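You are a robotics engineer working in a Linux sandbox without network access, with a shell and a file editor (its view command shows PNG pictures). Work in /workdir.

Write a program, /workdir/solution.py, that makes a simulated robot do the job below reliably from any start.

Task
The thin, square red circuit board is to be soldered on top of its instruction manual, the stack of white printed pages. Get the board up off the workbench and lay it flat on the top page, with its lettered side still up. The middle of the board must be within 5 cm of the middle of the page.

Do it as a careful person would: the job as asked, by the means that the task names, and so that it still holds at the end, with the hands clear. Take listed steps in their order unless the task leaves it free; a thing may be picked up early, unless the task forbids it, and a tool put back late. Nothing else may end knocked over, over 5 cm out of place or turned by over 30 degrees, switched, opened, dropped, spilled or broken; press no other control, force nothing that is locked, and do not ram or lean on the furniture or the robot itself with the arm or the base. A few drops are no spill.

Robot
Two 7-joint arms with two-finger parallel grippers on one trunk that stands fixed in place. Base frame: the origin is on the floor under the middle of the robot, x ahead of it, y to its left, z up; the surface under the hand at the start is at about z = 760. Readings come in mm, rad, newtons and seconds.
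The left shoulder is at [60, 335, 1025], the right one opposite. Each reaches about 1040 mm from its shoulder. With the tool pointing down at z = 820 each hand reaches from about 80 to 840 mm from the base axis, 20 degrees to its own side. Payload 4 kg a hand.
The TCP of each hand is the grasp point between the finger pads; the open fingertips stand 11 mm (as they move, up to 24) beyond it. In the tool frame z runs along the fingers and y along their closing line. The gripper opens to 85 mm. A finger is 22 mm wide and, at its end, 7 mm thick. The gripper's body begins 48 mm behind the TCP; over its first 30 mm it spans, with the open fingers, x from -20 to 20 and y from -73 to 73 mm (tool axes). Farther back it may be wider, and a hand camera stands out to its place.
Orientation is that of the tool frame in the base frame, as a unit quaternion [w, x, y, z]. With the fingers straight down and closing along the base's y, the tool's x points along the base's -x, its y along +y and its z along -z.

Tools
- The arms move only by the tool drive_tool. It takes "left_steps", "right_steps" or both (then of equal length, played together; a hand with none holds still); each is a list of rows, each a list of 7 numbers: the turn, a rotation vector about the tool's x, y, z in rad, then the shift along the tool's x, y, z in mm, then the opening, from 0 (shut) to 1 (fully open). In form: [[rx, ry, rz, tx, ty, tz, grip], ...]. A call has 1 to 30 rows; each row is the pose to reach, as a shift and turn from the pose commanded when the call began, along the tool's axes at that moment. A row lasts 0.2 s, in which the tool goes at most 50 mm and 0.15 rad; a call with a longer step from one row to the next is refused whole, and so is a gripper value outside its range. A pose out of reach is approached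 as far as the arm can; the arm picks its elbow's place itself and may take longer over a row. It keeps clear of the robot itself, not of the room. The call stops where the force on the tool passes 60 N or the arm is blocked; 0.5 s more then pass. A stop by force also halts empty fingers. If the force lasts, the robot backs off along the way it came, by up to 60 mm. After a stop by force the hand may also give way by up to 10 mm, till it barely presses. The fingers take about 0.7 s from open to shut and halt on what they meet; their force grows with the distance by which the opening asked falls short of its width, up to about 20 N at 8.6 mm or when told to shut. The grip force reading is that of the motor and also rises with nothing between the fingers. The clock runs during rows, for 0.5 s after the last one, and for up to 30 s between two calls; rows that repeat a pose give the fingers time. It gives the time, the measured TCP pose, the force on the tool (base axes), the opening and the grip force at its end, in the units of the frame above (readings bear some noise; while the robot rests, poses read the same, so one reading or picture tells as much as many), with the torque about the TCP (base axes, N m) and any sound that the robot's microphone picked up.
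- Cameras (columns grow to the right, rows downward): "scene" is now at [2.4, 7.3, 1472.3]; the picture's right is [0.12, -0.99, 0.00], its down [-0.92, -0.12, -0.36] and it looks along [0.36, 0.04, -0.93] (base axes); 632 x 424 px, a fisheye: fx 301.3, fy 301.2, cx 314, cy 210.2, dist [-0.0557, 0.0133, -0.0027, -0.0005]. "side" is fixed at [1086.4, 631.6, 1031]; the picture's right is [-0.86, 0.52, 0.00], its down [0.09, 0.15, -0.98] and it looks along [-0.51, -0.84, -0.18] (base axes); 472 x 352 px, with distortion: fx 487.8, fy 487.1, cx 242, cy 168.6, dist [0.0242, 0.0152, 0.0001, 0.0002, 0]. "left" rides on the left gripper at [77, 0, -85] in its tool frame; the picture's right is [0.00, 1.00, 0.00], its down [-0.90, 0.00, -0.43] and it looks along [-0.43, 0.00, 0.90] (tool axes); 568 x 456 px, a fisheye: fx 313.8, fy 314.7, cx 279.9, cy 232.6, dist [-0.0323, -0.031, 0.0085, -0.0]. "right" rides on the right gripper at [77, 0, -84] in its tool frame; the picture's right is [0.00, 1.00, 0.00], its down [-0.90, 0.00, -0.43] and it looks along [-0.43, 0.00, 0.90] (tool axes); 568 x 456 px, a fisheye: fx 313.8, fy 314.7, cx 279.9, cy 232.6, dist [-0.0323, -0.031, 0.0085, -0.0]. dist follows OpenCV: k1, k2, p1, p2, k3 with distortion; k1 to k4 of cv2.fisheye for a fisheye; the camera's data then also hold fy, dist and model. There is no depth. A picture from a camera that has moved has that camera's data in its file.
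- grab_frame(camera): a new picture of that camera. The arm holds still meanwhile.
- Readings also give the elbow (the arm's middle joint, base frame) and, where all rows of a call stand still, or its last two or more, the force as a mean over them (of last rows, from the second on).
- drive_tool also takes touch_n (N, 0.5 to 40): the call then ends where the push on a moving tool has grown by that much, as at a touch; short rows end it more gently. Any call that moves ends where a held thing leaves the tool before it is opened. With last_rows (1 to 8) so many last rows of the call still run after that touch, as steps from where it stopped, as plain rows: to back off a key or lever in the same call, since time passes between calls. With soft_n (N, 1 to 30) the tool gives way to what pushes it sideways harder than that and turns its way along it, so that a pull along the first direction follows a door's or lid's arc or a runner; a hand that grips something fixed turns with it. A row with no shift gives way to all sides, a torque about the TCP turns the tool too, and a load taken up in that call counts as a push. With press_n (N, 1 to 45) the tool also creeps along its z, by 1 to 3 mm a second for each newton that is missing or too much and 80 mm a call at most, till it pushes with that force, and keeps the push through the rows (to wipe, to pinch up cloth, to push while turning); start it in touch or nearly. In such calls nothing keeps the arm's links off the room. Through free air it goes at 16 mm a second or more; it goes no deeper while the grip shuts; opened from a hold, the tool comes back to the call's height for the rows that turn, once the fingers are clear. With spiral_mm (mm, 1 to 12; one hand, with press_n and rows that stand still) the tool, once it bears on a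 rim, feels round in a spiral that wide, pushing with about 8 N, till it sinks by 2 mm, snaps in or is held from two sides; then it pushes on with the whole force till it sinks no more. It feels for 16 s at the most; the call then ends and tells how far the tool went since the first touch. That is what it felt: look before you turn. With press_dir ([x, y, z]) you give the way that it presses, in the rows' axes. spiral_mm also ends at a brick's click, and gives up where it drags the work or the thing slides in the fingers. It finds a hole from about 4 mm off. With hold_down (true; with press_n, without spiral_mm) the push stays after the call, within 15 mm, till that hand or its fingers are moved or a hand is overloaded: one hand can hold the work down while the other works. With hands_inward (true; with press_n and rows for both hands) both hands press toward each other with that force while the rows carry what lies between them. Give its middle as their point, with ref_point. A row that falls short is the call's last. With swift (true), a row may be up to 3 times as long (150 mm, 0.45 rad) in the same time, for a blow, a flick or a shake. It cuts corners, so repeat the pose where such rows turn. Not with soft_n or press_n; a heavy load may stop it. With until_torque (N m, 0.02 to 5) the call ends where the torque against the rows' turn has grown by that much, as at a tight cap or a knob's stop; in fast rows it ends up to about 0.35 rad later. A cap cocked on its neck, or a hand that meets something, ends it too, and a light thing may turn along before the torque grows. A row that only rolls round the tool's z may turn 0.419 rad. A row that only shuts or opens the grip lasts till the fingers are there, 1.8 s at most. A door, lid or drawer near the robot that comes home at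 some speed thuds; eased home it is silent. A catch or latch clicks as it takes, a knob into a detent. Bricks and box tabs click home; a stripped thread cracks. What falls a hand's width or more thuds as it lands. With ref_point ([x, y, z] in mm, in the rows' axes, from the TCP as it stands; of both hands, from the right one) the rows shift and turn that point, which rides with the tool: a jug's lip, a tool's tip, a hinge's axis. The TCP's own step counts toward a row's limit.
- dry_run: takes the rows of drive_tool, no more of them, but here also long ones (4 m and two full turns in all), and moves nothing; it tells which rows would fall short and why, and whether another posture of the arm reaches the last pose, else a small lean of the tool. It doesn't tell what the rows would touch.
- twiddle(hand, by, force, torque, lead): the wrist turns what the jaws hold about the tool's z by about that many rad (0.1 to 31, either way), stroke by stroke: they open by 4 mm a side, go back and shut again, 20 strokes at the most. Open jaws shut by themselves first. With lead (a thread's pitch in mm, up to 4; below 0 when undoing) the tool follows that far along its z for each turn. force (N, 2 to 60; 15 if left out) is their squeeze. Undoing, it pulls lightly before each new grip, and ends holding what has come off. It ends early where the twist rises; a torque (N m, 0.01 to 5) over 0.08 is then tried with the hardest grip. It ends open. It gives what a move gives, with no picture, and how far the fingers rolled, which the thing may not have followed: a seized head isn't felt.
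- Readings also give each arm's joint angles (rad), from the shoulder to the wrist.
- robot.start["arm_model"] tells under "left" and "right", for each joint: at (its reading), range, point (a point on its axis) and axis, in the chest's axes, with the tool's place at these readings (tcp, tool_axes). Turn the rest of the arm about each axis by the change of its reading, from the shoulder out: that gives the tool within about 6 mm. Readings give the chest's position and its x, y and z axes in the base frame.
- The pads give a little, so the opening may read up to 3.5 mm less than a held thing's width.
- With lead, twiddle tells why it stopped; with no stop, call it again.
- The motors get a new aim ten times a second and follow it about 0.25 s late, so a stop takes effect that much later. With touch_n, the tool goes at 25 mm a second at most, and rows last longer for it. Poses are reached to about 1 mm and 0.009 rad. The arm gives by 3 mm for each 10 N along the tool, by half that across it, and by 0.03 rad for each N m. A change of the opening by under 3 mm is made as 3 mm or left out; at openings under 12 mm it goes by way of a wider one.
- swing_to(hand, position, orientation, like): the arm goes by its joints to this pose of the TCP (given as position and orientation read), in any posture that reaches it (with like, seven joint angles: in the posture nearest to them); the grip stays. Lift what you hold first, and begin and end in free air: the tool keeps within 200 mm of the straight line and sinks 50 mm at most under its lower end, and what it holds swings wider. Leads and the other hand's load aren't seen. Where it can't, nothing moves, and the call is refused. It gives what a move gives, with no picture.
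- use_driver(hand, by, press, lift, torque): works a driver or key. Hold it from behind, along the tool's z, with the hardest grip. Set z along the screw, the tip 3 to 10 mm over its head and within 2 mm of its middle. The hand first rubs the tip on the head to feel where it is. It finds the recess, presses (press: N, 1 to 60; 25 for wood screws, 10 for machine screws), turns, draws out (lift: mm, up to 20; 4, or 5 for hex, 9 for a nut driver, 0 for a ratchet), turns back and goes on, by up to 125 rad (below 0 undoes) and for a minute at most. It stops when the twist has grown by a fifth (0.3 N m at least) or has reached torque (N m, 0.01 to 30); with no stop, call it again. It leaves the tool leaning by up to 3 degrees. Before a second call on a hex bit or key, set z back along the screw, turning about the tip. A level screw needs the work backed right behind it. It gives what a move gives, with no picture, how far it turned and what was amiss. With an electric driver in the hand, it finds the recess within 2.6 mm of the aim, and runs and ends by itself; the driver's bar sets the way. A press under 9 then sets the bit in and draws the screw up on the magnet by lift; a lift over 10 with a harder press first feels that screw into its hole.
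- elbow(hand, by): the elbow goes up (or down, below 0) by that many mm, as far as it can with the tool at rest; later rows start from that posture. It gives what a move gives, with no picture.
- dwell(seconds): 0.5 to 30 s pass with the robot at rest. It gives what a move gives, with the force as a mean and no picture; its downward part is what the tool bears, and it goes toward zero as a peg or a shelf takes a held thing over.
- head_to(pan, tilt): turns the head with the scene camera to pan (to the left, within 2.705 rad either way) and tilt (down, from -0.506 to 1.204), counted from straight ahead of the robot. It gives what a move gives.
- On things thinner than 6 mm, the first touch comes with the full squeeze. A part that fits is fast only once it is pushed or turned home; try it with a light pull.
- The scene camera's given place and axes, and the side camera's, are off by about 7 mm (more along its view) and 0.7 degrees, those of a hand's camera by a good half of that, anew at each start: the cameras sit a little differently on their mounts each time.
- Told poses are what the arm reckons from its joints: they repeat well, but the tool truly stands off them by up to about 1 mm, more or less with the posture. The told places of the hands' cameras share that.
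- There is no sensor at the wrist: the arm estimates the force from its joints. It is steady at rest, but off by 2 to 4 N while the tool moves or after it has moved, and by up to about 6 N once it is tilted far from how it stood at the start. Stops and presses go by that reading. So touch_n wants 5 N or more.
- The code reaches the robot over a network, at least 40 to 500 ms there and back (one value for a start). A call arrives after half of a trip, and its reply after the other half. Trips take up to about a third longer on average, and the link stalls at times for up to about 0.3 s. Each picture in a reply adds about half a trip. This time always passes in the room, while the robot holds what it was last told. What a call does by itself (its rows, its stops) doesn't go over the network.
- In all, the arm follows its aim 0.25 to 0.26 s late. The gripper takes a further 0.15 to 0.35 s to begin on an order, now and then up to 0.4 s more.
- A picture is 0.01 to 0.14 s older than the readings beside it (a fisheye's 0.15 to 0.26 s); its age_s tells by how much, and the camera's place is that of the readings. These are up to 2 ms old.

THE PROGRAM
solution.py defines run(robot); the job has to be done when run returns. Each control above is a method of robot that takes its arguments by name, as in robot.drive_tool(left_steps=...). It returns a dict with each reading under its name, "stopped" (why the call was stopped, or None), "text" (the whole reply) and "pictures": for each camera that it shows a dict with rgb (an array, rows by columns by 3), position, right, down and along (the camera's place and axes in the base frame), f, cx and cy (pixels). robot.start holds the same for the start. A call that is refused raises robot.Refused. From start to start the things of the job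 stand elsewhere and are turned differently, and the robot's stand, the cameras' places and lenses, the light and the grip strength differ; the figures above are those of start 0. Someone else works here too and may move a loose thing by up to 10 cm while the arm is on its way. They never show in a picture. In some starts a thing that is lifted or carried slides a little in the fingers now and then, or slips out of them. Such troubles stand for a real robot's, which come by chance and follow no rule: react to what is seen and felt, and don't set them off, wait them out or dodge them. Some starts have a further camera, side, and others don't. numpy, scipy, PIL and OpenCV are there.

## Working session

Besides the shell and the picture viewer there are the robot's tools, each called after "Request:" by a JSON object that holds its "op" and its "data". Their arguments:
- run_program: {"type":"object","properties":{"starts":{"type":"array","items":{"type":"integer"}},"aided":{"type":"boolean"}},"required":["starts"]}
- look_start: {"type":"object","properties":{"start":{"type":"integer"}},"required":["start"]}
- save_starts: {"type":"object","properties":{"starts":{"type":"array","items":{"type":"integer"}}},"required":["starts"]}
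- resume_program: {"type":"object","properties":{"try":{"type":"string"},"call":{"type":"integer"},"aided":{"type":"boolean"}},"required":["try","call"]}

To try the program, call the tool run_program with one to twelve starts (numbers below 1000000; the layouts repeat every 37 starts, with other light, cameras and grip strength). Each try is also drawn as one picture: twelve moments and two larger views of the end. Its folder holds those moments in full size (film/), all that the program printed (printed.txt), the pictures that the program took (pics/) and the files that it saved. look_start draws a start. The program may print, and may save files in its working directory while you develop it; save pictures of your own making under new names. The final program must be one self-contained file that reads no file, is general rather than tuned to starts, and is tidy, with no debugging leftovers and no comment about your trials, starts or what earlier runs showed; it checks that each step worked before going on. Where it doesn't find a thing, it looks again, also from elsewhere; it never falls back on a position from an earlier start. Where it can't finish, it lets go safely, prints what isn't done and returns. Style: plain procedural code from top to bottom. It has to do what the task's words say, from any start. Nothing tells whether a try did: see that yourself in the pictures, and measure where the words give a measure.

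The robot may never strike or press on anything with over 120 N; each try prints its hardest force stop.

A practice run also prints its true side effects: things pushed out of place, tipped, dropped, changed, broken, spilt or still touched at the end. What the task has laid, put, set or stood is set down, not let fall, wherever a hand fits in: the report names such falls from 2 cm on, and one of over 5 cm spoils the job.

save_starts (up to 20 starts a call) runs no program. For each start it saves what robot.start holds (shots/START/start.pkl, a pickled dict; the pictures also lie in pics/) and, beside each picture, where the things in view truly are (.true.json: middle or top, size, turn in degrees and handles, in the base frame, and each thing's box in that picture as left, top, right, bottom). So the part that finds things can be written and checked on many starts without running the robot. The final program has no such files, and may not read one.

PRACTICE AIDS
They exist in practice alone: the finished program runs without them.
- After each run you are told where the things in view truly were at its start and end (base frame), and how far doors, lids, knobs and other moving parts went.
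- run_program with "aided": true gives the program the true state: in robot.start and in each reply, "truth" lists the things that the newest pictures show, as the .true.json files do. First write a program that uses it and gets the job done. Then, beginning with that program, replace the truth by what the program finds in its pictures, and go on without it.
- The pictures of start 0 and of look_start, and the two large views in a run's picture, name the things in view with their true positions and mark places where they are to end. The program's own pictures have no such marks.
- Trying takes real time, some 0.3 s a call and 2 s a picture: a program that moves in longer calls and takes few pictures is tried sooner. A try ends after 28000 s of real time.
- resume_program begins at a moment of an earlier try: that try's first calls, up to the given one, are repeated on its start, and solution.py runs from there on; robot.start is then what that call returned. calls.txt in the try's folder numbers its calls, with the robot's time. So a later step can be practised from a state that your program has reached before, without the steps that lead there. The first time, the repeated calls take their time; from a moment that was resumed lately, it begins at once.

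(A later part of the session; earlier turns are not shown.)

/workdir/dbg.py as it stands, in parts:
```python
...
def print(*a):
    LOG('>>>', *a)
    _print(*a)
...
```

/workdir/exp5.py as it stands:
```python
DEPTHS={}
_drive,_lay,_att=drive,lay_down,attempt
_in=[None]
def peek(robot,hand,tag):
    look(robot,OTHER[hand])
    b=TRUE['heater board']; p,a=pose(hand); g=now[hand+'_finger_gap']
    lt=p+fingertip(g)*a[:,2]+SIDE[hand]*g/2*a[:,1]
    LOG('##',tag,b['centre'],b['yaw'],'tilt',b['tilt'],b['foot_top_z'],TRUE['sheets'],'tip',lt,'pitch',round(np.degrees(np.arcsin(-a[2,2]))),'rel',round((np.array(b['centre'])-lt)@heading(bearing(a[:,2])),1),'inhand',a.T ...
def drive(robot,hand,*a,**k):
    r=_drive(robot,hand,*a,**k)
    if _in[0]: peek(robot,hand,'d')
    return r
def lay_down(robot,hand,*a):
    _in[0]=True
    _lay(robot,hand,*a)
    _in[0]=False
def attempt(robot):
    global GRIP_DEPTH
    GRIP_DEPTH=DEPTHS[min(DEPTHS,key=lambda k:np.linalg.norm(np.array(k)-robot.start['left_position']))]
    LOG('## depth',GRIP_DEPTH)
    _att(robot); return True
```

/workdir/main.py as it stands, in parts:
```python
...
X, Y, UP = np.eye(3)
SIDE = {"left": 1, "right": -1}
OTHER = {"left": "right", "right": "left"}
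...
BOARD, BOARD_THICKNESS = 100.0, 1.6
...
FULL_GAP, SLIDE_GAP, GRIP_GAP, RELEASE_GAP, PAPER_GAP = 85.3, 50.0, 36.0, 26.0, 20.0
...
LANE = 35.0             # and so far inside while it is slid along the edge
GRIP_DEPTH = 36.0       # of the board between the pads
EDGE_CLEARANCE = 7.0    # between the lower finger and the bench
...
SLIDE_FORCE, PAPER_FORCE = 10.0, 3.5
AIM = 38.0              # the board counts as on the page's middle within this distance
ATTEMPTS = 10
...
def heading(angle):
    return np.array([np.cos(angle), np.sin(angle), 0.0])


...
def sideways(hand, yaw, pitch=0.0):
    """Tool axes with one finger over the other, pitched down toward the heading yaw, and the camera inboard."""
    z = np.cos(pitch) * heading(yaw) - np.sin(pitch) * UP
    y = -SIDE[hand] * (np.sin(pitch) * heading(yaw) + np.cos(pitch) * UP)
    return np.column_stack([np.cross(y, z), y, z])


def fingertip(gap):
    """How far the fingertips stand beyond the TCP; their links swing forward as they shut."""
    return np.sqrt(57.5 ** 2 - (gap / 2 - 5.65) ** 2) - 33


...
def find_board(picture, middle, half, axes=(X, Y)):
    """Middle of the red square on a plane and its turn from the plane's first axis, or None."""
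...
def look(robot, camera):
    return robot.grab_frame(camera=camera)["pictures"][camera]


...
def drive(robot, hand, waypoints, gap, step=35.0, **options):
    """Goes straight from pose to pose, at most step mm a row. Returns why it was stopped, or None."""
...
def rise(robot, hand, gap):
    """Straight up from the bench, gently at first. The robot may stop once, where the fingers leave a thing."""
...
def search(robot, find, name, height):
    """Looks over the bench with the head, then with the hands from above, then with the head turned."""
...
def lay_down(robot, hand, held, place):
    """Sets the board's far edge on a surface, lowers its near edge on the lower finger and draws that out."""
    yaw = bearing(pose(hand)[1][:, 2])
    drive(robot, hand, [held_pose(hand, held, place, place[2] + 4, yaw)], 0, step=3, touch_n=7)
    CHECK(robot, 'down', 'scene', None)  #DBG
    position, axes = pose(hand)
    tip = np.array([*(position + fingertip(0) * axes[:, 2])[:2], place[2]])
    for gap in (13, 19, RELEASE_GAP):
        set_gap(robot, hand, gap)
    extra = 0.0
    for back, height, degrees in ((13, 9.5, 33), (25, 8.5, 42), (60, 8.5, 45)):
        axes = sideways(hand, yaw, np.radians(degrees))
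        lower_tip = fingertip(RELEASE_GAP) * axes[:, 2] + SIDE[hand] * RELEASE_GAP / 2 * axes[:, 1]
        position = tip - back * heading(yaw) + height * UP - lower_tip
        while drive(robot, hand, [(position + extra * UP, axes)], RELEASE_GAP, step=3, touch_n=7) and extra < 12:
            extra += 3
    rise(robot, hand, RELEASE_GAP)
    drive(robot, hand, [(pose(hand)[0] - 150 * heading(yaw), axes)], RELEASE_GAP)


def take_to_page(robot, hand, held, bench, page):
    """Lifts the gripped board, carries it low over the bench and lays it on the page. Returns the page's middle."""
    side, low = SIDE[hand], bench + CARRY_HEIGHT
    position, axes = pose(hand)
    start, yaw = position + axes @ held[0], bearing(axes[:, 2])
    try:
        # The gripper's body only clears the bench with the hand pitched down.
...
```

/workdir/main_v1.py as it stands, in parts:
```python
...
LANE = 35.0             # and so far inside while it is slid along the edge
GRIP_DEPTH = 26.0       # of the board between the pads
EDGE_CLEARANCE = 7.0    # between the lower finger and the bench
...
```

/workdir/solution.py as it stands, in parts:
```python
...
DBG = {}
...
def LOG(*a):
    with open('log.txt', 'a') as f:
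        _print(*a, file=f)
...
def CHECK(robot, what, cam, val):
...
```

```bash
cd /workdir && cat dbg.py mk.sh mkexp5.py; ls runs | tail -30
```

```text
DBG = {}
np.set_printoptions(precision=1, suppress=True, linewidth=220)
TRUE = {}
_print = print
def LOG(*a):
    with open('log.txt', 'a') as f:
        _print(*a, file=f)
def print(*a):
    LOG('>>>', *a)
    _print(*a)
def CHECK(robot, what, cam, val):
    if what in ('lifted', 'down', 'setback', 'peek'):
        look(robot, 'scene')
    b, p = TRUE.get('heater board'), TRUE.get('stack of printed pages')
    info = {k: round(float(v), 2) for k, v in DBG.items()}
    DBG.clear()
    for h in SIDE:
        if b and holds_board(h):
            info['inhand'] = pose(h)[1].T @ (b['centre'] - pose(h)[0])
    if what in ('board', 'held') and val is not None and b:
        LOG('   #', what, cam, 'err', val[0] - b['centre'], round(np.degrees(square_turn(val[1] - (np.radians(b['yaw']) if what == 'board' else 0))), 1), 'true', b['centre'], b['yaw'], b['tilt'], info)
    elif what == 'page' and val is not None and p:
        LOG('   #', what, cam, 'err', (val[0] if isinstance(val, tuple) else val) - p['centre'], 'true', p['centre'], p['yaw'], TRUE.get('sheets'), info)
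    else:
        LOG('   #', what, cam, val, info, b and (b['centre'], b['yaw'], b['tilt'], b['foot_top_z']))
class Spy:
    def __init__(self, robot):
        self.robot, self.n = robot, 0
    def __getattr__(self, name):
        f = getattr(self.robot, name)
        if name in ('start', 'Refused'):
            return f
        def g(**kw):
            r = f(**kw)
            self.n += 1
            if name == 'grab_frame':
                for t in r.get('truth', []):
                    TRUE[t['name']] = t
                TRUE['sheets'] = [t['centre'][:2] for t in r.get('truth', []) if t['name'] == 'instruction page']
            h = kw.get('hand') or ('left' if 'left_steps' in kw else 'right' if 'right_steps' in kw else None)
            if h and name != 'dry_run':
                o = {k: v for k, v in kw.items() if k.endswith('_n')}
                LOG(self.n, name[:5], h[0], len(kw.get(h + '_steps', [])), o, 't', r['clock'], r[h + '_position'], 'F', r[h + '_force'], 'g', r[h + '_finger_gap'], r[h + '_grip_force'], 'q', [round(q, 1) for q in r[h + '_joint angles']], 'ez', int(r[h + '_elbow'][2]), (r['stopped'] or '')[:75], [l for l in r['text'].split('\n') if 'sound' in l or 'short' in l or 'thud' in l] or '')
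            return r
        return g
_run = run
def run(robot):
    _run(Spy(robot))
#!/bin/bash
cd /workdir
if [ "$1" = clean ]; then grep -v '#DBG' main.py > solution.py; else cat main.py dbg.py > solution.py; fi
python3 -c "import ast;ast.parse(open('solution.py').read())"
import sys
from lib import *
T=eval(sys.argv[1])
o={tuple(float(v) for v in load(s)['left_position']):v for s,v in T.items()}
open('solution.py','w').write(open('main.py').read()+open('dbg.py').read()+open('exp5.py').read().replace('DEPTHS={}','DEPTHS='+repr(o)))
012_start19
013_start1
013_start18
013_start19
013_start20
013_start21
013_start22
013_start24
013_start5
014_start0
014_start23
014_start25
014_start40
014_start46
014_start47
014_start5
014_start53
014_start55
014_start79
014_start86
014_start88
015_start10
015_start16
015_start4
015_start5
016_start16
017_start0
017_start13
017_start18
017_start25
```

```bash
cd /workdir && sed -n 322,358p main.py; cat exp5.py; for r in runs/017*; do echo $r; grep '##' $r/log.txt | cut -c1-230; done
```

```text
    position, axes = pose(hand)
    height = BENCH_HEIGHT + HOVER_HEIGHT
    if position[2] < height - 15:
        drive(robot, hand, [(position + 15 * UP, axes)], gap, step=4)
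        drive(robot, hand, [(np.array([*position[:2], height]), axes)], gap)
    if pose(hand)[0][2] < height - 50:
        raise Setback(f"the {hand} hand cannot rise")


def turn_head(robot, pan):
    if not np.allclose(now["head pan, tilt"], (pan, HEAD_TILT), atol=0.02):
        now.update(robot.head_to(pan=pan, tilt=HEAD_TILT))


def park(robot):
    """The head straight ahead, and both hands up and out to their sides, where they hide nothing from it."""
    turn_head(robot, 0.0)
    for hand in SIDE:
        rise(robot, hand, np.clip(now[hand + "_finger_gap"], 0, FULL_GAP))
    for hand in sorted(SIDE, key=lambda hand: -pose(hand)[0][2]):
        position = np.array([480, SIDE[hand] * 340, BENCH_HEIGHT + 250])
        if np.linalg.norm(pose(hand)[0] - position) > 10:
            swing(robot, hand, position, upright(SIDE[hand] * SLIDE_HEADING), UPRIGHT_POSTURE)


def holds_board(hand):
    return 0.6 < now[hand + "_finger_gap"] < 5 and now[hand + "_grip_force"] > 3


# The steps of the job

def watch(robot, hand, place):
    """Brings a hand's camera to where it looks down on a place, high enough for the other hand to work there."""
    yaw = -SIDE[hand] * np.radians(20)
    position = np.array([*(place - 160 * heading(yaw) + SIDE[hand] * 20 * Y)[:2], BENCH_HEIGHT + 280])
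    stopped = drive(robot, hand, [(position, upright(yaw, np.radians(17)))], FULL_GAP)
    if stopped:
DEPTHS={}
_drive,_lay,_att=drive,lay_down,attempt
_in=[None]
def peek(robot,hand,tag):
    look(robot,OTHER[hand])
    b=TRUE['heater board']; p,a=pose(hand); g=now[hand+'_finger_gap']
    lt=p+fingertip(g)*a[:,2]+SIDE[hand]*g/2*a[:,1]
    LOG('##',tag,b['centre'],b['yaw'],'tilt',b['tilt'],b['foot_top_z'],TRUE['sheets'],'tip',lt,'pitch',round(np.degrees(np.arcsin(-a[2,2]))),'rel',round((np.array(b['centre'])-lt)@heading(bearing(a[:,2])),1),'inhand',a.T@(b['centre']-p))
def drive(robot,hand,*a,**k):
    r=_drive(robot,hand,*a,**k)
    if _in[0]: peek(robot,hand,'d')
    return r
def lay_down(robot,hand,*a):
    _in[0]=True
    _lay(robot,hand,*a)
    _in[0]=False
def attempt(robot):
    global GRIP_DEPTH
    GRIP_DEPTH=DEPTHS[min(DEPTHS,key=lambda k:np.linalg.norm(np.array(k)-robot.start['left_position']))]
    LOG('## depth',GRIP_DEPTH)
    _att(robot); return True
runs/017_start0
## depth 41
## d [794.0, 43.0, 789.0] -125.0 tilt 25 [767.0, 811.0] [[792.0, 39.0], [799.0, 37.0]] tip [760.4  54.6 792.1] pitch 25 rel 9.6 inhand [-34.2   0.5  34.3]
## d [794.0, 42.0, 778.0] -125.0 tilt 14 [765.0, 792.0] [[793.0, 39.0], [800.0, 38.0]] tip [753.1  43.9 773.9] pitch 33 rel 21.7 inhand [-34.7   2.1  40.1]
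## d [795.0, 45.0, 775.0] -127.0 tilt 11 [765.0, 785.0] [[793.0, 40.0], [800.0, 39.0]] tip [745.6  34.4 772.8] pitch 42 rel 37.0 inhand [-34.5  13.2  50.1]
## d [791.0, 35.0, 766.0] -123.0 tilt 0 [765.0, 767.0] [[792.0, 35.0], [798.0, 34.0]] tip [727.1   5.  773.7] pitch 45 rel 61.1 inhand [-35.3  24.9  72.6]
## d [791.0, 35.0, 766.0] -123.0 tilt 0 [765.0, 767.0] [[792.0, 35.0], [798.0, 34.0]] tip [727.2   5.1 788.1] pitch 45 rel 61.1 inhand [-35.1  14.7  82.8]
## d [791.0, 35.0, 766.0] -123.0 tilt 0 [765.0, 767.0] [[792.0, 35.0], [798.0, 34.0]] tip [726.7   5.5 894.3] pitch 45 rel 60.7 inhand [-36.4 -60.6 157.8]
## d [791.0, 35.0, 766.0] -123.0 tilt 0 [765.0, 767.0] [[792.0, 35.0], [798.0, 34.0]] tip [ 640.9 -118.6  893.8] pitch 45 rel 211.7 inhand [-36.3  46.7 264. ]
runs/017_start13
## depth 18
## d [740.0, 8.0, 790.0] -55.0 tilt 25 [768.0, 812.0] [[737.0, 7.0], [744.0, 5.0]] tip [710.1  25.5 804.2] pitch 25 rel 31.4 inhand [-14.6   0.2  58.7]
## d [739.0, 10.0, 773.0] -55.0 tilt 8 [765.0, 780.0] [[738.0, 7.0], [744.0, 4.0]] tip [703.2  35.7 773.8] pitch 33 rel 41.6 inhand [-14.3  -8.9  59.4]
## d [738.0, 11.0, 766.0] -55.0 tilt 0 [765.0, 767.0] [[737.0, 7.0], [744.0, 5.0]] tip [695.1  46.2 773.5] pitch 42 rel 53.4 inhand [-15.  -17.2  68.7]
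## d [738.0, 11.0, 766.0] -55.0 tilt 0 [765.0, 767.0] [[737.0, 7.0], [744.0, 5.0]] tip [676.2  74.6 773. ] pitch 45 rel 87.5 inhand [-14.3 -44.   90.8]
## d [738.0, 11.0, 766.0] -55.0 tilt 0 [765.0, 767.0] [[737.0, 7.0], [744.0, 5.0]] tip [675.9  74.5 788.3] pitch 45 rel 87.6 inhand [-14.7 -33.3 101.7]
## d [738.0, 11.0, 766.0] -55.0 tilt 0 [765.0, 767.0] [[737.0, 7.0], [744.0, 5.0]] tip [675.6  74.8 893.8] pitch 45 rel 88.0 inhand [-15.   40.5 176.7]
## d [738.0, 11.0, 766.0] -55.0 tilt 0 [765.0, 767.0] [[737.0, 7.0], [744.0, 5.0]] tip [589.9 196.3 893.3] pitch 45 rel 236.7 inhand [-14.7 -63.7 281.6]
runs/017_start18
## depth 45
## d [692.0, 13.0, 791.0] 54.0 tilt 25 [769.0, 813.0] [[686.0, 11.0], [693.0, 9.0]] tip [661.2  28.2 791.9] pitch 25 rel 5.3 inhand [-34.    0.5  29.5]
## d [689.0, 8.0, 781.0] 56.0 tilt 18 [765.0, 798.0] [[684.0, 9.0], [691.0, 7.0]] tip [654.   17.8 774. ] pitch 33 rel 12.0 inhand [-34.3  -0.6  30.3]
## d [685.0, 3.0, 783.0] 57.0 tilt 20 [765.0, 801.0] [[681.0, 8.0], [687.0, 6.0]] tip [646.9   8.  773. ] pitch 42 rel 17.6 inhand [-34.1   6.3  30.4]
## d [666.0, -20.0, 783.0] 60.0 tilt 19 [765.0, 801.0] [[673.0, 4.0], [679.0, 2.0]] tip [627.  -20.8 772.5] pitch 45 rel 23.0 inhand [-31.6  10.7  32.7]
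## d [667.0, -14.0, 787.0] 57.0 tilt 24 [765.0, 808.0] [[673.0, 4.0], [679.0, 2.0]] tip [626.4 -20.7 787.6] pitch 45 rel 28.7 inhand [-29.5   7.1  44.5]
## d [671.0, -6.0, 766.0] 58.0 tilt 0 [765.0, 767.0] [[673.0, 4.0], [679.0, 2.0]] tip [626.7 -21.  894. ] pitch 45 rel 37.7 inhand [-27.5 -76.4 141.4]
## d [671.0, -6.0, 766.0] 58.0 tilt 0 [765.0, 767.0] [[673.0, 4.0], [679.0, 2.0]] tip [ 541.4 -144.1  893.8] pitch 45 rel 187.4 inhand [-27.2  29.6 246.8]
runs/017_start25
## depth 43
## depth 43
```

```bash
cd /workdir && python3 - <<'E'
import glob,re
for d in sorted(glob.glob('runs/0*')):
    try: L=open(d+'/log.txt').read().split('\n')
    except: continue
    out=[]
    for l in L:
        m=re.search(r"# (lifted|held|down).*'inhand': array\(\[([^\]]*)\]",l)
        if m:
            v=[float(x) for x in m.group(2).split(',')]
            t=re.search(r"err \[[^\]]*\] (-?[\d.]+)",l)
            out.append(f"{m.group(1)[0]}({v[0]:.0f},{v[2]:.0f}{','+t.group(1) if t else ''})")
        if 'slipped' in l: out.append('SLIP')
    if out: print(d[5:],' '.join(out))
E
```

```text
009_start11 l(-27,38) h(-27,38,-0.8) h(-26,38,-0.1) d(-27,39)
009_start12 l(-31,38) l(-25,40) l(-31,38) h(-30,38,-0.8) h(-30,39,-0.9) d(-30,38)
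009_start13 l(-29,40) h(-28,40,-0.0) h(-27,40,-0.0) d(-28,40)
009_start14 l(-27,39) h(-27,40,0.0) h(-26,43,2.8) d(-27,43)
009_start15 l(-30,39) h(-31,38,-0.0) h(-30,39,-0.0) d(-30,38)
009_start17 l(-28,38) h(-28,42,4.0) h(-28,42,4.2) d(-28,43)
009_start2 l(-28,38) h(-28,39,0.0) h(-28,38,-0.0) d(-28,38)
009_start6 l(-29,42) h(-29,41,1.7) h(-27,46,5.9) d(-28,46)
009_start7 l(-32,36) h(-31,36,-1.2) h(-30,41,2.5) d(-30,41)
009_start8 l(-29,39) h(-29,40,-0.0) h(-29,39,0.9) d(-30,39)
009_start9 l(-28,38) h(-29,38,-0.0) h(-29,38,-0.6) d(-29,38)
012_start1 l(-28,38) h(-28,37,0.3) h(-28,37,0.5) d(-29,38)
012_start10 l(-32,39) h(-31,38,-0.0) h(-30,38,-0.8) d(-31,38)
012_start18 l(-30,38) h(-30,38,-0.0) h(-30,38,-0.0) d(-29,38) l(-27,39) h(-27,40,-0.1) h(-26,39) d(-27,39)
012_start19 l(-30,39) h(-29,40,1.0) h(-28,45,4.6) d(-28,44)
013_start1 l(-28,38) h(-28,39,0.2) h(-28,38,0.1) d(-28,38)
013_start18 l(-26,37) h(-26,37,-0.1) h(-25,38,-0.4) d(-25,38)
013_start19 l(-30,38) h(-29,38,-0.0) h(-28,42,2.4) d(-29,42)
013_start20 l(-28,40) h(-28,40,-0.0) h(-27,40,0.0) d(-28,40) l(-27,40) h(-27,40,-0.8) h(-26,40,-0.0) d(-27,40)
013_start21 l(-25,39) h(-26,40,1.4) h(-25,40,1.5) d(-25,40)
013_start22 l(-26,40) h(-26,40,-0.0) h(-25,39,-0.0) d(-26,40) l(-28,40) h(-27,40,-0.5) h(-27,40,0.1) d(-27,40)
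013_start24 l(-27,39) h(-27,38,-0.0) h(-25,43,3.9) d(-26,43) l(-28,38) SLIP l(-29,39) h(-27,41,1.5) h(-27,43,3.4) d(-26,44)
013_start5 l(-29,38) h(-30,38,-0.9) h(-28,38,-0.8) d(-29,38)
014_start0 l(-29,39) h(-29,39,0.0) h(-28,39,0.0) d(-28,39)
014_start23 l(-25,39) h(-25,39,-0.0) h(-25,39,-0.3) d(-25,39)
014_start25 l(-29,39) h(-29,39,0.0) h(-28,42,2.5) d(-28,42)
014_start40 l(-28,38) h(-27,42,2.7) h(-25,46,3.9) d(-26,46)
014_start46 l(-28,39) h(-28,41,1.4) h(-27,45,4.0) d(-27,44)
014_start47 l(-28,38) h(-28,39,-0.0) h(-28,38,0.7) d(-28,38)
014_start5 l(-28,37) h(-28,37,-0.0) h(-29,37,-0.7) d(-29,37)
014_start53 l(-28,39) h(-28,39,0.8) h(-28,39,0.1) d(-28,39)
014_start55 l(-26,38) h(-26,38,0.0) h(-27,38,1.3) d(-26,38)
014_start79 l(-27,40) h(-27,41,-0.5) h(-27,41,-1.1) d(-28,41)
014_start86 l(-25,42) h(-24,43,4.2) h(-24,42,4.6) d(-24,42)
014_start88 l(-30,39) h(-30,38,-0.1) h(-30,39,-0.0) d(-29,39)
015_start10 d(-27,38) l(-30,39) h(-30,39,-0.0) h(-29,39,-0.0) d(-29,39)
015_start16 l(-28,38) d(-26,42) l(-29,33) h(-30,34,3.2) h(-28,37,4.5) d(-28,38)
015_start4 l(-29,38) d(-29,38) l(-28,38) h(-29,38,-0.0) h(-28,38,0.0) d(-29,38)
015_start5 d(-26,38) l(-28,38) h(-28,38,-0.1) h(-28,38,-0.9) d(-28,38)
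017_start0 l(-34,34) h(-34,34,-0.0) h(-35,34,0.0) d(-34,34)
017_start13 l(-15,59) h(-15,58,-0.0) h(-14,59,0.0) d(-15,59)
017_start18 l(-34,30) h(-35,30,-1.1) h(-34,30,-0.0) d(-34,30)
017_start25 l(-32,35) h(-32,37,6.7) SLIP
```

```bash
cd /workdir && cp main.py main_v6.py && python3 - <<'E'
s=open('main.py').read()
old=s[s.index("    extra = 0.0\n    for back, height, degrees in"):s.index("    rise(robot, hand, RELEASE_GAP)\n")]
new='''    extra = 0.0
    for _ in range(3):
        for back, height, degrees in ((13, 9.5, 33), (12, 8.5, 44), (30, 8.5, 52)):
            axes = sideways(hand, yaw, np.radians(degrees))
            lower_tip = fingertip(RELEASE_GAP) * axes[:, 2] + SIDE[hand] * RELEASE_GAP / 2 * axes[:, 1]
            tip = tip - back * heading(yaw)
            position = tip + height * UP - lower_tip
            while drive(robot, hand, [(position + extra * UP, axes)], RELEASE_GAP, step=3, touch_n=7) and extra < 12:
                extra += 3
        board = find_board(look(robot, OTHER[hand]), place + BOARD_THICKNESS * UP, 150)
        CHECK(robot, 'board', 'release', board)  #DBG
        LOG('## seen rel', board and (board[0] - tip) @ heading(yaw))  #DBG
        if board is None or (board[0] - tip) @ heading(yaw) > 0.45 * BOARD:
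            break
        # The board still rides on the finger; on a steeper slope it slides forward.
        drive(robot, hand, [(position + (extra + 20) * UP, axes)], RELEASE_GAP, step=4)
'''
s=s.replace(old,new)
s=s.replace("GRIP_DEPTH = 36.0 ","GRIP_DEPTH = 26.0 ").replace("AIM = 38.0 ","AIM = 32.0 ")
open('main.py','w').write(s)
E
python3 mkexp5.py "{0:26,13:26,18:45,25:26,2:44,7:14,9:32,14:39}" && python3 -c "import ast;ast.parse(open('solution.py').read())"
```

```text
(no output)
```

Request:
{"op": "run_program", "data": {"starts": [0,13,18,25,2,7,9,14], "aided": true}}

```text
start 0: the program ran to its end; ended at 101 s after 64 calls; force stops 0; side effects: none; picture: runs/018_start0/film.png
truly, at the start (base frame, mm): heater board middle [495.0, -97.0, 761.0], turned -145.0 degrees; stack of printed pages middle [795.0, 40.0, 762.0], turned -178.0 degrees; three-pin header middle [689.0, 225.0, 766.0], turned 31.0 degrees; two-pin header middle [714.0, 225.0, 766.0], turned -90.0 degrees; black parts tray middle [700.0, 250.0, 768.0], turned -90.0 degrees; two-pin header middle [686.0, 273.0, 766.0], turned -43.0 degrees; three-pin header middle [711.0, 247.0, 766.0], turned -6.0 degrees; brass wool tip cleaner middle [685.0, -295.0, 781.0], turned -90.0 degrees; two-pin header middle [711.0, 276.0, 766.0], turned -80.0 degrees; piece of solder wire middle [705.0, -95.0, 760.0], turned -2.0 degrees; iron rest middle [740.0, -215.0, 793.0], turned -90.0 degrees; solder wick reel middle [683.0, -406.0, 764.0], turned -80.0 degrees; instruction page middle [792.0, 39.0, 765.0], its own corners [[927.0, 152.0, 765.0], [648.0, 141.0, 765.0], [657.0, -75.0, 765.0], [936.0, -64.0, 765.0]], 100% lying open; instruction page middle [799.0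, 37.0, 765.0], its own corners [[935.0, 150.0, 765.0], [655.0, 140.0, 765.0], [663.0, -75.0, 765.0], [942.0, -66.0, 765.0]], 100% lying open; solder reel middle [771.0, -141.0, 774.0], turned -168.0 degrees; black test lead middle [680.0, 408.0, 766.0]
truly, at the end (base frame, mm): heater board middle [797.0, 46.0, 766.0], turned -127.0 degrees; stack of printed pages middle [795.0, 40.0, 762.0], turned -178.0 degrees; piece of solder wire middle [705.0, -95.0, 760.0], turned -2.0 degrees; iron rest middle [740.0, -215.0, 793.0], turned -90.0 degrees; solder reel middle [771.0, -141.0, 774.0], turned -168.0 degrees; brass wool tip cleaner middle [685.0, -295.0, 781.0], turned -90.0 degrees; instruction page middle [795.0, 39.0, 765.0], its own corners [[929.0, 154.0, 765.0], [650.0, 140.0, 765.0], [661.0, -75.0, 765.0], [940.0, -61.0, 765.0]], 100% lying open; instruction page middle [801.0, 38.0, 765.0], its own corners [[936.0, 152.0, 765.0], [657.0, 140.0, 765.0], [667.0, -76.0, 765.0], [946.0, -63.0, 765.0]], 100% lying open; three-pin header middle [689.0, 225.0, 766.0], turned 31.0 degrees; two-pin header middle [714.0, 225.0, 766.0], turned -90.0 degrees; solder wick reel middle [683.0, -406.0, 764.0], turned -80.0 degrees; three-pin header middle [711.0, 247.0, 766.0], turned -6.0 degrees; black parts tray middle [700.0, 250.0, 768.0], turned -90.0 degrees; two-pin header middle [686.0, 273.0, 766.0], turned -43.0 degrees; two-pin header middle [711.0, 276.0, 766.0], turned -80.0 degrees; near clip jaw middle [916.0, 169.0, 855.0], turned to -0.0 degrees (shut 0.0, open 22.0)
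truly, parts that move: hot plate switch slides from 0 (shut) to 12 (open) mm: 0 at the start, 0 to 0 on the way, 0 at the end; tweezer leg turns from 0 (shut) to 4 (open) degrees: -0 at the start, -0 to -0 on the way, -0 at the end; near clip jaw turns from 0 (shut) to 22 (open) degrees: -0 at the start, -0 to -0 on the way, -0 at the end; near crocodile clip turns from -70 (shut) to 70 (open) degrees: -0 at the start, -0 to -0 on the way, -0 at the end; near arm link turns from -60 (shut) to 60 (open) degrees: -0 at the start, -0 to -0 on the way, -0 at the end
The board lies on the middle of the top page.

start 13: the program ran to its end; ended at 102 s after 63 calls; force stops 0; side effects: none; picture: runs/018_start13/film.png
truly, at the start (base frame, mm): heater board middle [503.0, 139.0, 761.0], turned -28.0 degrees; stack of printed pages middle [740.0, 9.0, 762.0], turned 172.0 degrees; tweezer leg middle [548.0, 432.0, 765.0], turned to -0.0 degrees (shut 0.0, open 4.0); tweezers middle [552.0, 442.0, 765.0], turned -90.0 degrees; piece of solder wire middle [755.0, -145.0, 760.0], turned -2.0 degrees; brass wool tip cleaner middle [735.0, -345.0, 781.0], turned -90.0 degrees; iron rest middle [790.0, -265.0, 793.0], turned -90.0 degrees; instruction page middle [737.0, 7.0, 765.0], its own corners [[891.0, 95.0, 765.0], [614.0, 134.0, 765.0], [584.0, -80.0, 765.0], [861.0, -119.0, 765.0]], 100% lying open; instruction page middle [744.0, 5.0, 765.0], its own corners [[897.0, 91.0, 765.0], [621.0, 132.0, 765.0], [590.0, -82.0, 765.0], [866.0, -122.0, 765.0]], 100% lying open; black test lead middle [730.0, 358.0, 766.0]; red test lead middle [749.0, 366.0, 768.0]; solder reel middle [821.0, -191.0, 774.0], turned -168.0 degrees; solder wick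 reel middle [733.0, -456.0, 764.0], turned -80.0 degrees; black parts tray middle [750.0, 200.0, 768.0], turned -90.0 degrees; three-pin header middle [761.0, 197.0, 766.0], turned -6.0 degrees
truly, at the end (base frame, mm): heater board middle [740.0, 8.0, 766.0], turned -54.0 degrees; stack of printed pages middle [740.0, 9.0, 762.0], turned 172.0 degrees; black parts tray middle [750.0, 200.0, 768.0], turned -90.0 degrees; three-pin header middle [761.0, 197.0, 766.0], turned -6.0 degrees; black test lead middle [730.0, 358.0, 766.0]; instruction page middle [738.0, 7.0, 765.0], its own corners [[891.0, 94.0, 765.0], [615.0, 133.0, 765.0], [585.0, -81.0, 765.0], [862.0, -120.0, 765.0]], 100% lying open; instruction page middle [744.0, 4.0, 765.0], its own corners [[898.0, 91.0, 765.0], [622.0, 131.0, 765.0], [591.0, -83.0, 765.0], [867.0, -123.0, 765.0]], 100% lying open; red test lead middle [749.0, 366.0, 768.0]; tweezers middle [552.0, 442.0, 765.0], turned -90.0 degrees; tweezer leg middle [548.0, 432.0, 765.0], turned to -0.0 degrees (shut 0.0, open 4.0); black test probe middle [865.0, 300.0, 766.0], turned 180.0 degrees; red test probe middle [865.0, 335.0, 766.0], turned 180.0 degrees; piece of solder wire middle [755.0, -145.0, 760.0], turned -2.0 degrees; near crocodile clip middle [962.0, 123.0, 844.0], turned to -0.0 degrees (shut -70.0, open 70.0); near arm link middle [967.0, 135.0, 822.0], turned to -0.0 degrees (shut -60.0, open 60.0); multimeter dial middle [872.0, 430.0, 798.0], turned to 0.0 degrees (shut 0.0, open 135.0)
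truly, parts that move: tweezer leg turns from 0 (shut) to 4 (open) degrees: -0 at the start, -0 to -0 on the way, -0 at the end; hot plate switch slides from 0 (shut) to 12 (open) mm: 0 at the start, 0 to 0 on the way, 0 at the end; multimeter dial turns from 0 (shut) to 135 (open) degrees: 0 at the start, 0 to 0 on the way, 0 at the end; near crocodile clip turns from -70 (shut) to 70 (open) degrees: -0 at the start, -0 to -0 on the way, -0 at the end; near arm link turns from -60 (shut) to 60 (open) degrees: -0 at the start, -0 to -0 on the way, -0 at the end; cross bar turns from -90 (shut) to 90 (open) degrees: 0 at the start, 0 to 0 on the way, 0 at the end
The board lies on the middle of the top page.

start 18: the program ran to its end; ended at 102 s after 71 calls; force stops 0; side effects: none; picture: runs/018_start18/film.png
truly, at the start (base frame, mm): heater board middle [379.0, -70.0, 761.0], turned 67.0 degrees; stack of printed pages middle [689.0, 13.0, 762.0], turned 175.0 degrees; three-pin header middle [639.0, 175.0, 766.0], turned 31.0 degrees; two-pin header middle [636.0, 223.0, 766.0], turned -43.0 degrees; brass wool tip cleaner middle [635.0, -345.0, 781.0], turned -90.0 degrees; black parts tray middle [650.0, 200.0, 768.0], turned -90.0 degrees; three-pin header middle [661.0, 197.0, 766.0], turned -6.0 degrees; two-pin header middle [664.0, 175.0, 766.0], turned -90.0 degrees; two-pin header middle [661.0, 226.0, 766.0], turned -80.0 degrees; iron rest middle [690.0, -265.0, 793.0], turned -90.0 degrees; piece of solder wire middle [655.0, -145.0, 760.0], turned -2.0 degrees; black test lead middle [630.0, 358.0, 766.0]; solder wick reel middle [633.0, -456.0, 764.0], turned -80.0 degrees; red test lead middle [649.0, 366.0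, 768.0]; instruction page middle [686.0, 11.0, 765.0], its own corners [[834.0, 108.0, 765.0], [555.0, 129.0, 765.0], [539.0, -86.0, 765.0], [817.0, -107.0, 765.0]], 100% lying open; instruction page middle [693.0, 9.0, 765.0], its own corners [[841.0, 105.0, 765.0], [562.0, 128.0, 765.0], [545.0, -87.0, 765.0], [823.0, -110.0, 765.0]], 100% lying open
truly, at the end (base frame, mm): heater board middle [682.0, 7.0, 766.0], turned 54.0 degrees; stack of printed pages middle [689.0, 13.0, 762.0], turned 175.0 degrees; piece of solder wire middle [655.0, -145.0, 760.0], turned -2.0 degrees; iron rest middle [690.0, -265.0, 793.0], turned -90.0 degrees; solder reel middle [721.0, -191.0, 774.0], turned -168.0 degrees; instruction page middle [683.0, 9.0, 765.0], its own corners [[832.0, 103.0, 765.0], [554.0, 129.0, 765.0], [534.0, -86.0, 765.0], [812.0, -112.0, 765.0]], 100% lying open; instruction page middle [689.0, 6.0, 765.0], its own corners [[839.0, 100.0, 765.0], [561.0, 128.0, 765.0], [540.0, -87.0, 765.0], [818.0, -115.0, 765.0]], 100% lying open; brass wool tip cleaner middle [635.0, -345.0, 781.0], turned -90.0 degrees; three-pin header middle [639.0, 175.0, 766.0], turned 31.0 degrees; two-pin header middle [664.0, 175.0, 766.0], turned -90.0 degrees; black parts tray middle [650.0, 200.0, 768.0], turned -90.0 degrees; three-pin header middle [661.0, 197.0, 766.0], turned -6.0 degrees; two-pin header middle [636.0, 223.0, 766.0], turned -43.0 degrees; two-pin header middle [661.0, 226.0, 766.0], turned -80.0 degrees; solder wick reel middle [633.0, -456.0, 764.0], turned -80.0 degrees; near crocodile clip middle [862.0, 123.0, 844.0], turned to -0.0 degrees (shut -70.0, open 70.0)
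truly, parts that move: tweezer leg turns from 0 (shut) to 4 (open) degrees: -0 at the start, -0 to -0 on the way, -0 at the end; hot plate switch slides from 0 (shut) to 12 (open) mm: 0 at the start, 0 to 0 on the way, 0 at the end; near arm link turns from -60 (shut) to 60 (open) degrees: -0 at the start, -0 to -0 on the way, -0 at the end; near crocodile clip turns from -70 (shut) to 70 (open) degrees: -0 at the start, -0 to -0 on the way, -0 at the end
The board lies on the middle of the top page.

start 25: the program ran to its end; ended at 94 s after 65 calls; force stops 0; side effects: none; picture: runs/018_start25/film.png
truly, at the start (base frame, mm): heater board middle [483.0, 145.0, 761.0], turned -55.0 degrees; stack of printed pages middle [745.0, -10.0, 762.0], turned -178.0 degrees; black test lead middle [630.0, 358.0, 766.0]; red test lead middle [649.0, 366.0, 768.0]; tweezers middle [452.0, 442.0, 765.0], turned -90.0 degrees; tweezer leg middle [448.0, 432.0, 765.0], turned to -0.0 degrees (shut 0.0, open 4.0); black parts tray middle [650.0, 200.0, 768.0], turned -90.0 degrees; piece of solder wire middle [655.0, -145.0, 760.0], turned -2.0 degrees; three-pin header middle [661.0, 197.0, 766.0], turned -6.0 degrees; three-pin header middle [639.0, 175.0, 766.0], turned 31.0 degrees; black test probe middle [765.0, 300.0, 766.0], turned 180.0 degrees; red test probe middle [765.0, 335.0, 766.0], turned 180.0 degrees; iron rest middle [690.0, -265.0, 793.0], turned -90.0 degrees; multimeter dial middle [772.0, 430.0, 798.0], turned to 0.0 degrees (shut 0.0, open 135.0); solder reel middle [721.0, -191.0, 774.0], turned -168.0 degrees; brass wool tip cleaner middle [635.0, -345.0, 781.0], turned -90.0 degrees
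truly, at the end (base frame, mm): heater board middle [741.0, -10.0, 766.0], turned -63.0 degrees; stack of printed pages middle [745.0, -10.0, 762.0], turned -178.0 degrees; three-pin header middle [639.0, 175.0, 766.0], turned 31.0 degrees; black parts tray middle [650.0, 200.0, 768.0], turned -90.0 degrees; three-pin header middle [661.0, 197.0, 766.0], turned -6.0 degrees; black test lead middle [630.0, 358.0, 766.0]; red test lead middle [649.0, 366.0, 768.0]; black test probe middle [765.0, 300.0, 766.0], turned 180.0 degrees; red test probe middle [765.0, 335.0, 766.0], turned 180.0 degrees; near crocodile clip middle [862.0, 123.0, 844.0], turned to -0.0 degrees (shut -70.0, open 70.0); near clip jaw middle [866.0, 119.0, 855.0], turned to -0.0 degrees (shut 0.0, open 22.0); instruction page middle [743.0, -12.0, 765.0], its own corners [[878.0, 102.0, 765.0], [598.0, 90.0, 765.0], [607.0, -125.0, 765.0], [887.0, -114.0, 765.0]], 100% lying open; piece of solder wire middle [655.0, -145.0, 760.0], turned -2.0 degrees; instruction page middle [749.0, -13.0, 765.0], its own corners [[885.0, 100.0, 765.0], [606.0, 90.0, 765.0], [613.0, -126.0, 765.0], [892.0, -116.0, 765.0]], 100% lying open; near arm link middle [867.0, 135.0, 822.0], turned to -0.0 degrees (shut -60.0, open 60.0); tweezers middle [452.0, 442.0, 765.0], turned -90.0 degrees
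truly, parts that move: tweezer leg turns from 0 (shut) to 4 (open) degrees: -0 at the start, -0 to -0 on the way, -0 at the end; multimeter dial turns from 0 (shut) to 135 (open) degrees: 0 at the start, 0 to 0 on the way, 0 at the end; hot plate switch slides from 0 (shut) to 12 (open) mm: 0 at the start, 0 to 0 on the way, 0 at the end; near clip jaw turns from 0 (shut) to 22 (open) degrees: -0 at the start, -0 to -0 on the way, -0 at the end; near crocodile clip turns from -70 (shut) to 70 (open) degrees: -0 at the start, -0 to -0 on the way, -0 at the end; near arm link turns from -60 (shut) to 60 (open) degrees: -0 at the start, -0 to -0 on the way, -0 at the end; cross bar turns from -90 (shut) to 90 (open) degrees: 0 at the start, 0 to 0 on the way, 0 at the end; magnifier arm turns from -50 (shut) to 50 (open) degrees: -0 at the start, -0 to -0 on the way, -0 at the end
The board lies on the middle of the top page.

start 2: the program ran to its end; ended at 110 s after 72 calls; force stops 0; side effects: none; picture: runs/018_start2/film.png
truly, at the start (base frame, mm): heater board middle [460.0, -101.0, 761.0], turned 97.0 degrees; stack of printed pages middle [795.0, -60.0, 762.0], turned -178.0 degrees; tweezers middle [502.0, 392.0, 765.0], turned -90.0 degrees; tweezer leg middle [498.0, 382.0, 765.0], turned to -0.0 degrees (shut 0.0, open 4.0); three-pin header middle [689.0, 125.0, 766.0], turned 31.0 degrees; black parts tray middle [700.0, 150.0, 768.0], turned -90.0 degrees; black test lead middle [680.0, 308.0, 766.0]; red test lead middle [699.0, 316.0, 768.0]; black test probe middle [815.0, 250.0, 766.0], turned 180.0 degrees; brass wool tip cleaner middle [685.0, -395.0, 781.0], turned -90.0 degrees; red test probe middle [815.0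, 285.0, 766.0], turned 180.0 degrees; piece of solder wire middle [705.0, -195.0, 760.0], turned -2.0 degrees; iron rest middle [740.0, -315.0, 793.0], turned -90.0 degrees; multimeter dial middle [822.0, 380.0, 798.0], turned to 0.0 degrees (shut 0.0, open 135.0); solder wick reel middle [683.0, -506.0, 764.0], turned -80.0 degrees; multimeter middle [830.0, 380.0, 782.0], turned -90.0 degrees
truly, at the end (base frame, mm): heater board middle [783.0, -68.0, 766.0], turned 54.0 degrees; stack of printed pages middle [795.0, -60.0, 762.0], turned -178.0 degrees; piece of solder wire middle [705.0, -195.0, 760.0], turned -2.0 degrees; iron rest middle [740.0, -315.0, 793.0], turned -90.0 degrees; solder reel middle [771.0, -241.0, 774.0], turned -168.0 degrees; brass wool tip cleaner middle [685.0, -395.0, 781.0], turned -90.0 degrees; instruction page middle [791.0, -62.0, 765.0], its own corners [[928.0, 49.0, 765.0], [649.0, 43.0, 765.0], [653.0, -173.0, 765.0], [933.0, -167.0, 765.0]], 100% lying open; instruction page middle [797.0, -64.0, 765.0], its own corners [[935.0, 46.0, 765.0], [656.0, 42.0, 765.0], [659.0, -174.0, 765.0], [939.0, -169.0, 765.0]], 100% lying open; three-pin header middle [689.0, 125.0, 766.0], turned 31.0 degrees; two-pin header middle [714.0, 125.0, 766.0], turned -90.0 degrees; three-pin header middle [711.0, 147.0, 766.0], turned -6.0 degrees; black parts tray middle [700.0, 150.0, 768.0], turned -90.0 degrees; solder wick reel middle [683.0, -506.0, 764.0], turned -80.0 degrees; two-pin header middle [686.0, 173.0, 766.0], turned -43.0 degrees; two-pin header middle [711.0, 176.0, 766.0], turned -80.0 degrees; near clip jaw middle [916.0, 69.0, 855.0], turned to -0.0 degrees (shut 0.0, open 22.0)
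truly, parts that move: tweezer leg turns from 0 (shut) to 4 (open) degrees: -0 at the start, -0 to -0 on the way, -0 at the end; multimeter dial turns from 0 (shut) to 135 (open) degrees: 0 at the start, 0 to 0 on the way, 0 at the end; near clip jaw turns from 0 (shut) to 22 (open) degrees: -0 at the start, -0 to -0 on the way, -0 at the end; near crocodile clip turns from -70 (shut) to 70 (open) degrees: -0 at the start, -0 to -0 on the way, -0 at the end; near arm link turns from -60 (shut) to 60 (open) degrees: -0 at the start, -0 to -0 on the way, -0 at the end
The board lies on the middle of the top page.

start 7: the program ran to its end; ended at 110 s after 57 calls; force stops 0; side effects: none; picture: runs/018_start7/film.png
truly, at the start (base frame, mm): heater board middle [481.0, 180.0, 761.0], turned 17.0 degrees; stack of printed pages middle [745.0, -10.0, 762.0], turned -178.0 degrees; two-pin header middle [636.0, 223.0, 766.0], turned -43.0 degrees; two-pin header middle [661.0, 226.0, 766.0], turned -80.0 degrees; black test lead middle [630.0, 358.0, 766.0]; black parts tray middle [650.0, 200.0, 768.0], turned -90.0 degrees; three-pin header middle [661.0, 197.0, 766.0], turned -6.0 degrees; three-pin header middle [639.0, 175.0, 766.0], turned 31.0 degrees; red test lead middle [649.0, 366.0, 768.0]; two-pin header middle [664.0, 175.0, 766.0], turned -90.0 degrees; piece of solder wire middle [655.0, -145.0, 760.0], turned -2.0 degrees; black test probe middle [765.0, 300.0, 766.0], turned 180.0 degrees; red test probe middle [765.0, 335.0, 766.0], turned 180.0 degrees; tweezers middle [452.0, 442.0, 765.0], turned -90.0 degrees; tweezer leg middle [448.0, 432.0, 765.0], turned to -0.0 degrees (shut 0.0, open 4.0); iron rest middle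 [690.0, -265.0, 793.0], turned -90.0 degrees
truly, at the end (base frame, mm): heater board middle [728.0, -11.0, 766.0], turned 32.0 degrees; stack of printed pages middle [745.0, -10.0, 762.0], turned -178.0 degrees; tweezers middle [452.0, 442.0, 765.0], turned -90.0 degrees; tweezer leg middle [448.0, 432.0, 765.0], turned to -0.0 degrees (shut 0.0, open 4.0); brass wool tip cleaner middle [635.0, -345.0, 781.0], turned -90.0 degrees; black test lead middle [630.0, 358.0, 766.0]; red test lead middle [649.0, 366.0, 768.0]; solder wick reel middle [633.0, -456.0, 764.0], turned -80.0 degrees; iron rest middle [690.0, -265.0, 793.0], turned -90.0 degrees; black parts tray middle [650.0, 200.0, 768.0], turned -90.0 degrees; three-pin header middle [639.0, 175.0, 766.0], turned 31.0 degrees; three-pin header middle [661.0, 197.0, 766.0], turned -6.0 degrees; two-pin header middle [664.0, 175.0, 766.0], turned -90.0 degrees; piece of solder wire middle [655.0, -145.0, 760.0], turned -2.0 degrees; flux jar lid middle [650.0, -570.0, 792.0], turned -90.0 degrees; red test probe middle [765.0, 335.0, 766.0], turned 180.0 degrees
truly, parts that move: tweezer leg turns from 0 (shut) to 4 (open) degrees: -0 at the start, -0 to -0 on the way, -0 at the end; hot plate switch slides from 0 (shut) to 12 (open) mm: 0 at the start, 0 to 0 on the way, 0 at the end; near crocodile clip turns from -70 (shut) to 70 (open) degrees: -0 at the start, -0 to -0 on the way, -0 at the end; near arm link turns from -60 (shut) to 60 (open) degrees: -0 at the start, -0 to -0 on the way, -0 at the end; cross bar turns from -90 (shut) to 90 (open) degrees: 0 at the start, 0 to 0 on the way, 0 at the end; magnifier arm turns from -50 (shut) to 50 (open) degrees: -0 at the start, -0 to -0 on the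 way, -0 at the end; multimeter dial turns from 0 (shut) to 135 (open) degrees: 0 at the start, 0 to 0 on the way, 0 at the end
Setback: the board has slipped out of the fingers
The board lies on the middle of the top page.

start 9: the program ran to its end; ended at 108 s after 63 calls; force stops 0; side effects: none; picture: runs/018_start9/film.png
truly, at the start (base frame, mm): heater board middle [589.0, 122.0, 761.0], turned -24.0 degrees; stack of printed pages middle [795.0, -59.0, 762.0], turned -178.0 degrees; piece of solder wire middle [705.0, -195.0, 760.0], turned -2.0 degrees; tweezers middle [502.0, 392.0, 765.0], turned -90.0 degrees; tweezer leg middle [498.0, 383.0, 765.0], turned to -0.0 degrees (shut 0.0, open 4.0); three-pin header middle [689.0, 125.0, 766.0], turned 31.0 degrees; black parts tray middle [700.0, 150.0, 768.0], turned -90.0 degrees; black test lead middle [680.0, 308.0, 766.0]; three-pin header middle [711.0, 147.0, 766.0], turned -6.0 degrees; red test lead middle [699.0, 316.0, 768.0]; iron rest middle [740.0, -315.0, 793.0], turned -90.0 degrees; instruction page middle [792.0, -61.0, 765.0], its own corners [[927.0, 52.0, 765.0], [648.0, 41.0, 765.0], [657.0, -175.0, 765.0], [936.0, -164.0, 765.0]], 100% lying open; solder reel middle [771.0, -241.0, 774.0], turned -168.0 degrees; brass wool tip cleaner middle [685.0, -395.0, 781.0], turned -90.0 degrees; instruction page middle [799.0, -63.0, 765.0], its own corners [[935.0, 50.0, 765.0], [655.0, 41.0, 765.0], [663.0, -175.0, 765.0], [942.0, -166.0, 765.0]], 100% lying open; black test probe middle [815.0, 250.0, 766.0], turned 180.0 degrees
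truly, at the end (base frame, mm): heater board middle [790.0, -59.0, 766.0], turned -53.0 degrees; stack of printed pages middle [795.0, -59.0, 762.0], turned -178.0 degrees; three-pin header middle [689.0, 125.0, 766.0], turned 31.0 degrees; black parts tray middle [700.0, 150.0, 768.0], turned -90.0 degrees; black test lead middle [680.0, 308.0, 766.0]; black test probe middle [815.0, 250.0, 766.0], turned 180.0 degrees; red test lead middle [699.0, 316.0, 768.0]; instruction page middle [791.0, -61.0, 765.0], its own corners [[926.0, 53.0, 765.0], [647.0, 41.0, 765.0], [656.0, -175.0, 765.0], [936.0, -162.0, 765.0]], 100% lying open; instruction page middle [798.0, -62.0, 765.0], its own corners [[933.0, 51.0, 765.0], [654.0, 40.0, 765.0], [662.0, -175.0, 765.0], [942.0, -165.0, 765.0]], 100% lying open; near crocodile clip middle [912.0, 73.0, 844.0], turned to -0.0 degrees (shut -70.0, open 70.0); red test probe middle [815.0, 285.0, 766.0], turned 180.0 degrees; near clip jaw middle [916.0, 70.0, 855.0], turned to -0.0 degrees (shut 0.0, open 22.0); near arm link middle [917.0, 85.0, 822.0], turned to -0.0 degrees (shut -60.0, open 60.0); piece of solder wire middle [705.0, -195.0, 760.0], turned -2.0 degrees; solder reel middle [771.0, -241.0, 774.0], turned -168.0 degrees; tweezers middle [502.0, 392.0, 765.0], turned -90.0 degrees
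truly, parts that move: tweezer leg turns from 0 (shut) to 4 (open) degrees: -0 at the start, -0 to -0 on the way, -0 at the end; multimeter dial turns from 0 (shut) to 135 (open) degrees: 0 at the start, 0 to 0 on the way, 0 at the end; near crocodile clip turns from -70 (shut) to 70 (open) degrees: -0 at the start, -0 to -0 on the way, -0 at the end; near clip jaw turns from 0 (shut) to 22 (open) degrees: -0 at the start, -0 to -0 on the way, -0 at the end; near arm link turns from -60 (shut) to 60 (open) degrees: -0 at the start, -0 to -0 on the way, -0 at the end; cross bar turns from -90 (shut) to 90 (open) degrees: 0 at the start, 0 to 0 on the way, 0 at the end; magnifier arm turns from -50 (shut) to 50 (open) degrees: -0 at the start, -0 to -0 on the way, -0 at the end
The board lies on the middle of the top page.

start 14: the program ran to its end; ended at 101 s after 72 calls; force stops 0; side effects: none; picture: runs/018_start14/film.png
truly, at the start (base frame, mm): heater board middle [537.0, 202.0, 761.0], turned -92.0 degrees; stack of printed pages middle [722.0, -10.0, 762.0], turned -1.0 degrees; piece of solder wire middle [705.0, -145.0, 760.0], turned -2.0 degrees; tweezer leg middle [498.0, 432.0, 765.0], turned to -0.0 degrees (shut 0.0, open 4.0); tweezers middle [502.0, 442.0, 765.0], turned -90.0 degrees; instruction page middle [718.0, -6.0, 765.0], its own corners [[577.0, -112.0, 765.0], [856.0, -117.0, 765.0], [860.0, 99.0, 765.0], [580.0, 104.0, 765.0]], 100% lying open; instruction page middle [725.0, -8.0, 765.0], its own corners [[584.0, -115.0, 765.0], [863.0, -117.0, 765.0], [865.0, 98.0, 765.0], [586.0, 101.0, 765.0]], 100% lying open; iron rest middle [740.0, -265.0, 793.0], turned -90.0 degrees; brass wool tip cleaner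 middle [685.0, -345.0, 781.0], turned -90.0 degrees; solder reel middle [771.0, -191.0, 774.0], turned -168.0 degrees; black test lead middle [680.0, 358.0, 766.0]; three-pin header middle [689.0, 175.0, 766.0], turned 31.0 degrees; red test lead middle [699.0, 366.0, 768.0]; black parts tray middle [700.0, 200.0, 768.0], turned -90.0 degrees; three-pin header middle [711.0, 197.0, 766.0], turned -6.0 degrees; solder wick reel middle [683.0, -456.0, 764.0], turned -80.0 degrees
truly, at the end (base frame, mm): heater board middle [732.0, -19.0, 766.0], turned -53.0 degrees; stack of printed pages middle [722.0, -10.0, 762.0], turned -1.0 degrees; black parts tray middle [700.0, 200.0, 768.0], turned -90.0 degrees; three-pin header middle [711.0, 197.0, 766.0], turned -6.0 degrees; black test lead middle [680.0, 358.0, 766.0]; red test lead middle [699.0, 366.0, 768.0]; instruction page middle [729.0, -19.0, 765.0], its own corners [[594.0, -133.0, 765.0], [873.0, -121.0, 765.0], [864.0, 94.0, 765.0], [585.0, 83.0, 765.0]], 100% lying open; instruction page middle [736.0, -21.0, 765.0], its own corners [[602.0, -136.0, 765.0], [881.0, -121.0, 765.0], [870.0, 94.0, 765.0], [591.0, 80.0, 765.0]], 100% lying open; black test probe middle [815.0, 300.0, 766.0], turned 180.0 degrees; tweezers middle [502.0, 442.0, 765.0], turned -90.0 degrees; piece of solder wire middle [705.0, -145.0, 760.0], turned -2.0 degrees; tweezer leg middle [498.0, 432.0, 765.0], turned to -0.0 degrees (shut 0.0, open 4.0); red test probe middle [815.0, 335.0, 766.0], turned 180.0 degrees; near crocodile clip middle [912.0, 123.0, 844.0], turned to -0.0 degrees (shut -70.0, open 70.0); near clip jaw middle [916.0, 119.0, 855.0], turned to -0.0 degrees (shut 0.0, open 22.0); near arm link middle [917.0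, 135.0, 822.0], turned to -0.0 degrees (shut -60.0, open 60.0)
truly, parts that move: tweezer leg turns from 0 (shut) to 4 (open) degrees: -0 at the start, -0 to -0 on the way, -0 at the end; multimeter dial turns from 0 (shut) to 135 (open) degrees: 0 at the start, 0 to 0 on the way, 0 at the end; hot plate switch slides from 0 (shut) to 12 (open) mm: 0 at the start, 0 to 0 on the way, 0 at the end; near clip jaw turns from 0 (shut) to 22 (open) degrees: -0 at the start, -0 to -0 on the way, -0 at the end; near crocodile clip turns from -70 (shut) to 70 (open) degrees: -0 at the start, -0 to -0 on the way, -0 at the end; near arm link turns from -60 (shut) to 60 (open) degrees: -0 at the start, -0 to -0 on the way, -0 at the end; cross bar turns from -90 (shut) to 90 (open) degrees: 0 at the start, 0 to 0 on the way, 0 at the end
The board lies on the middle of the top page.
```

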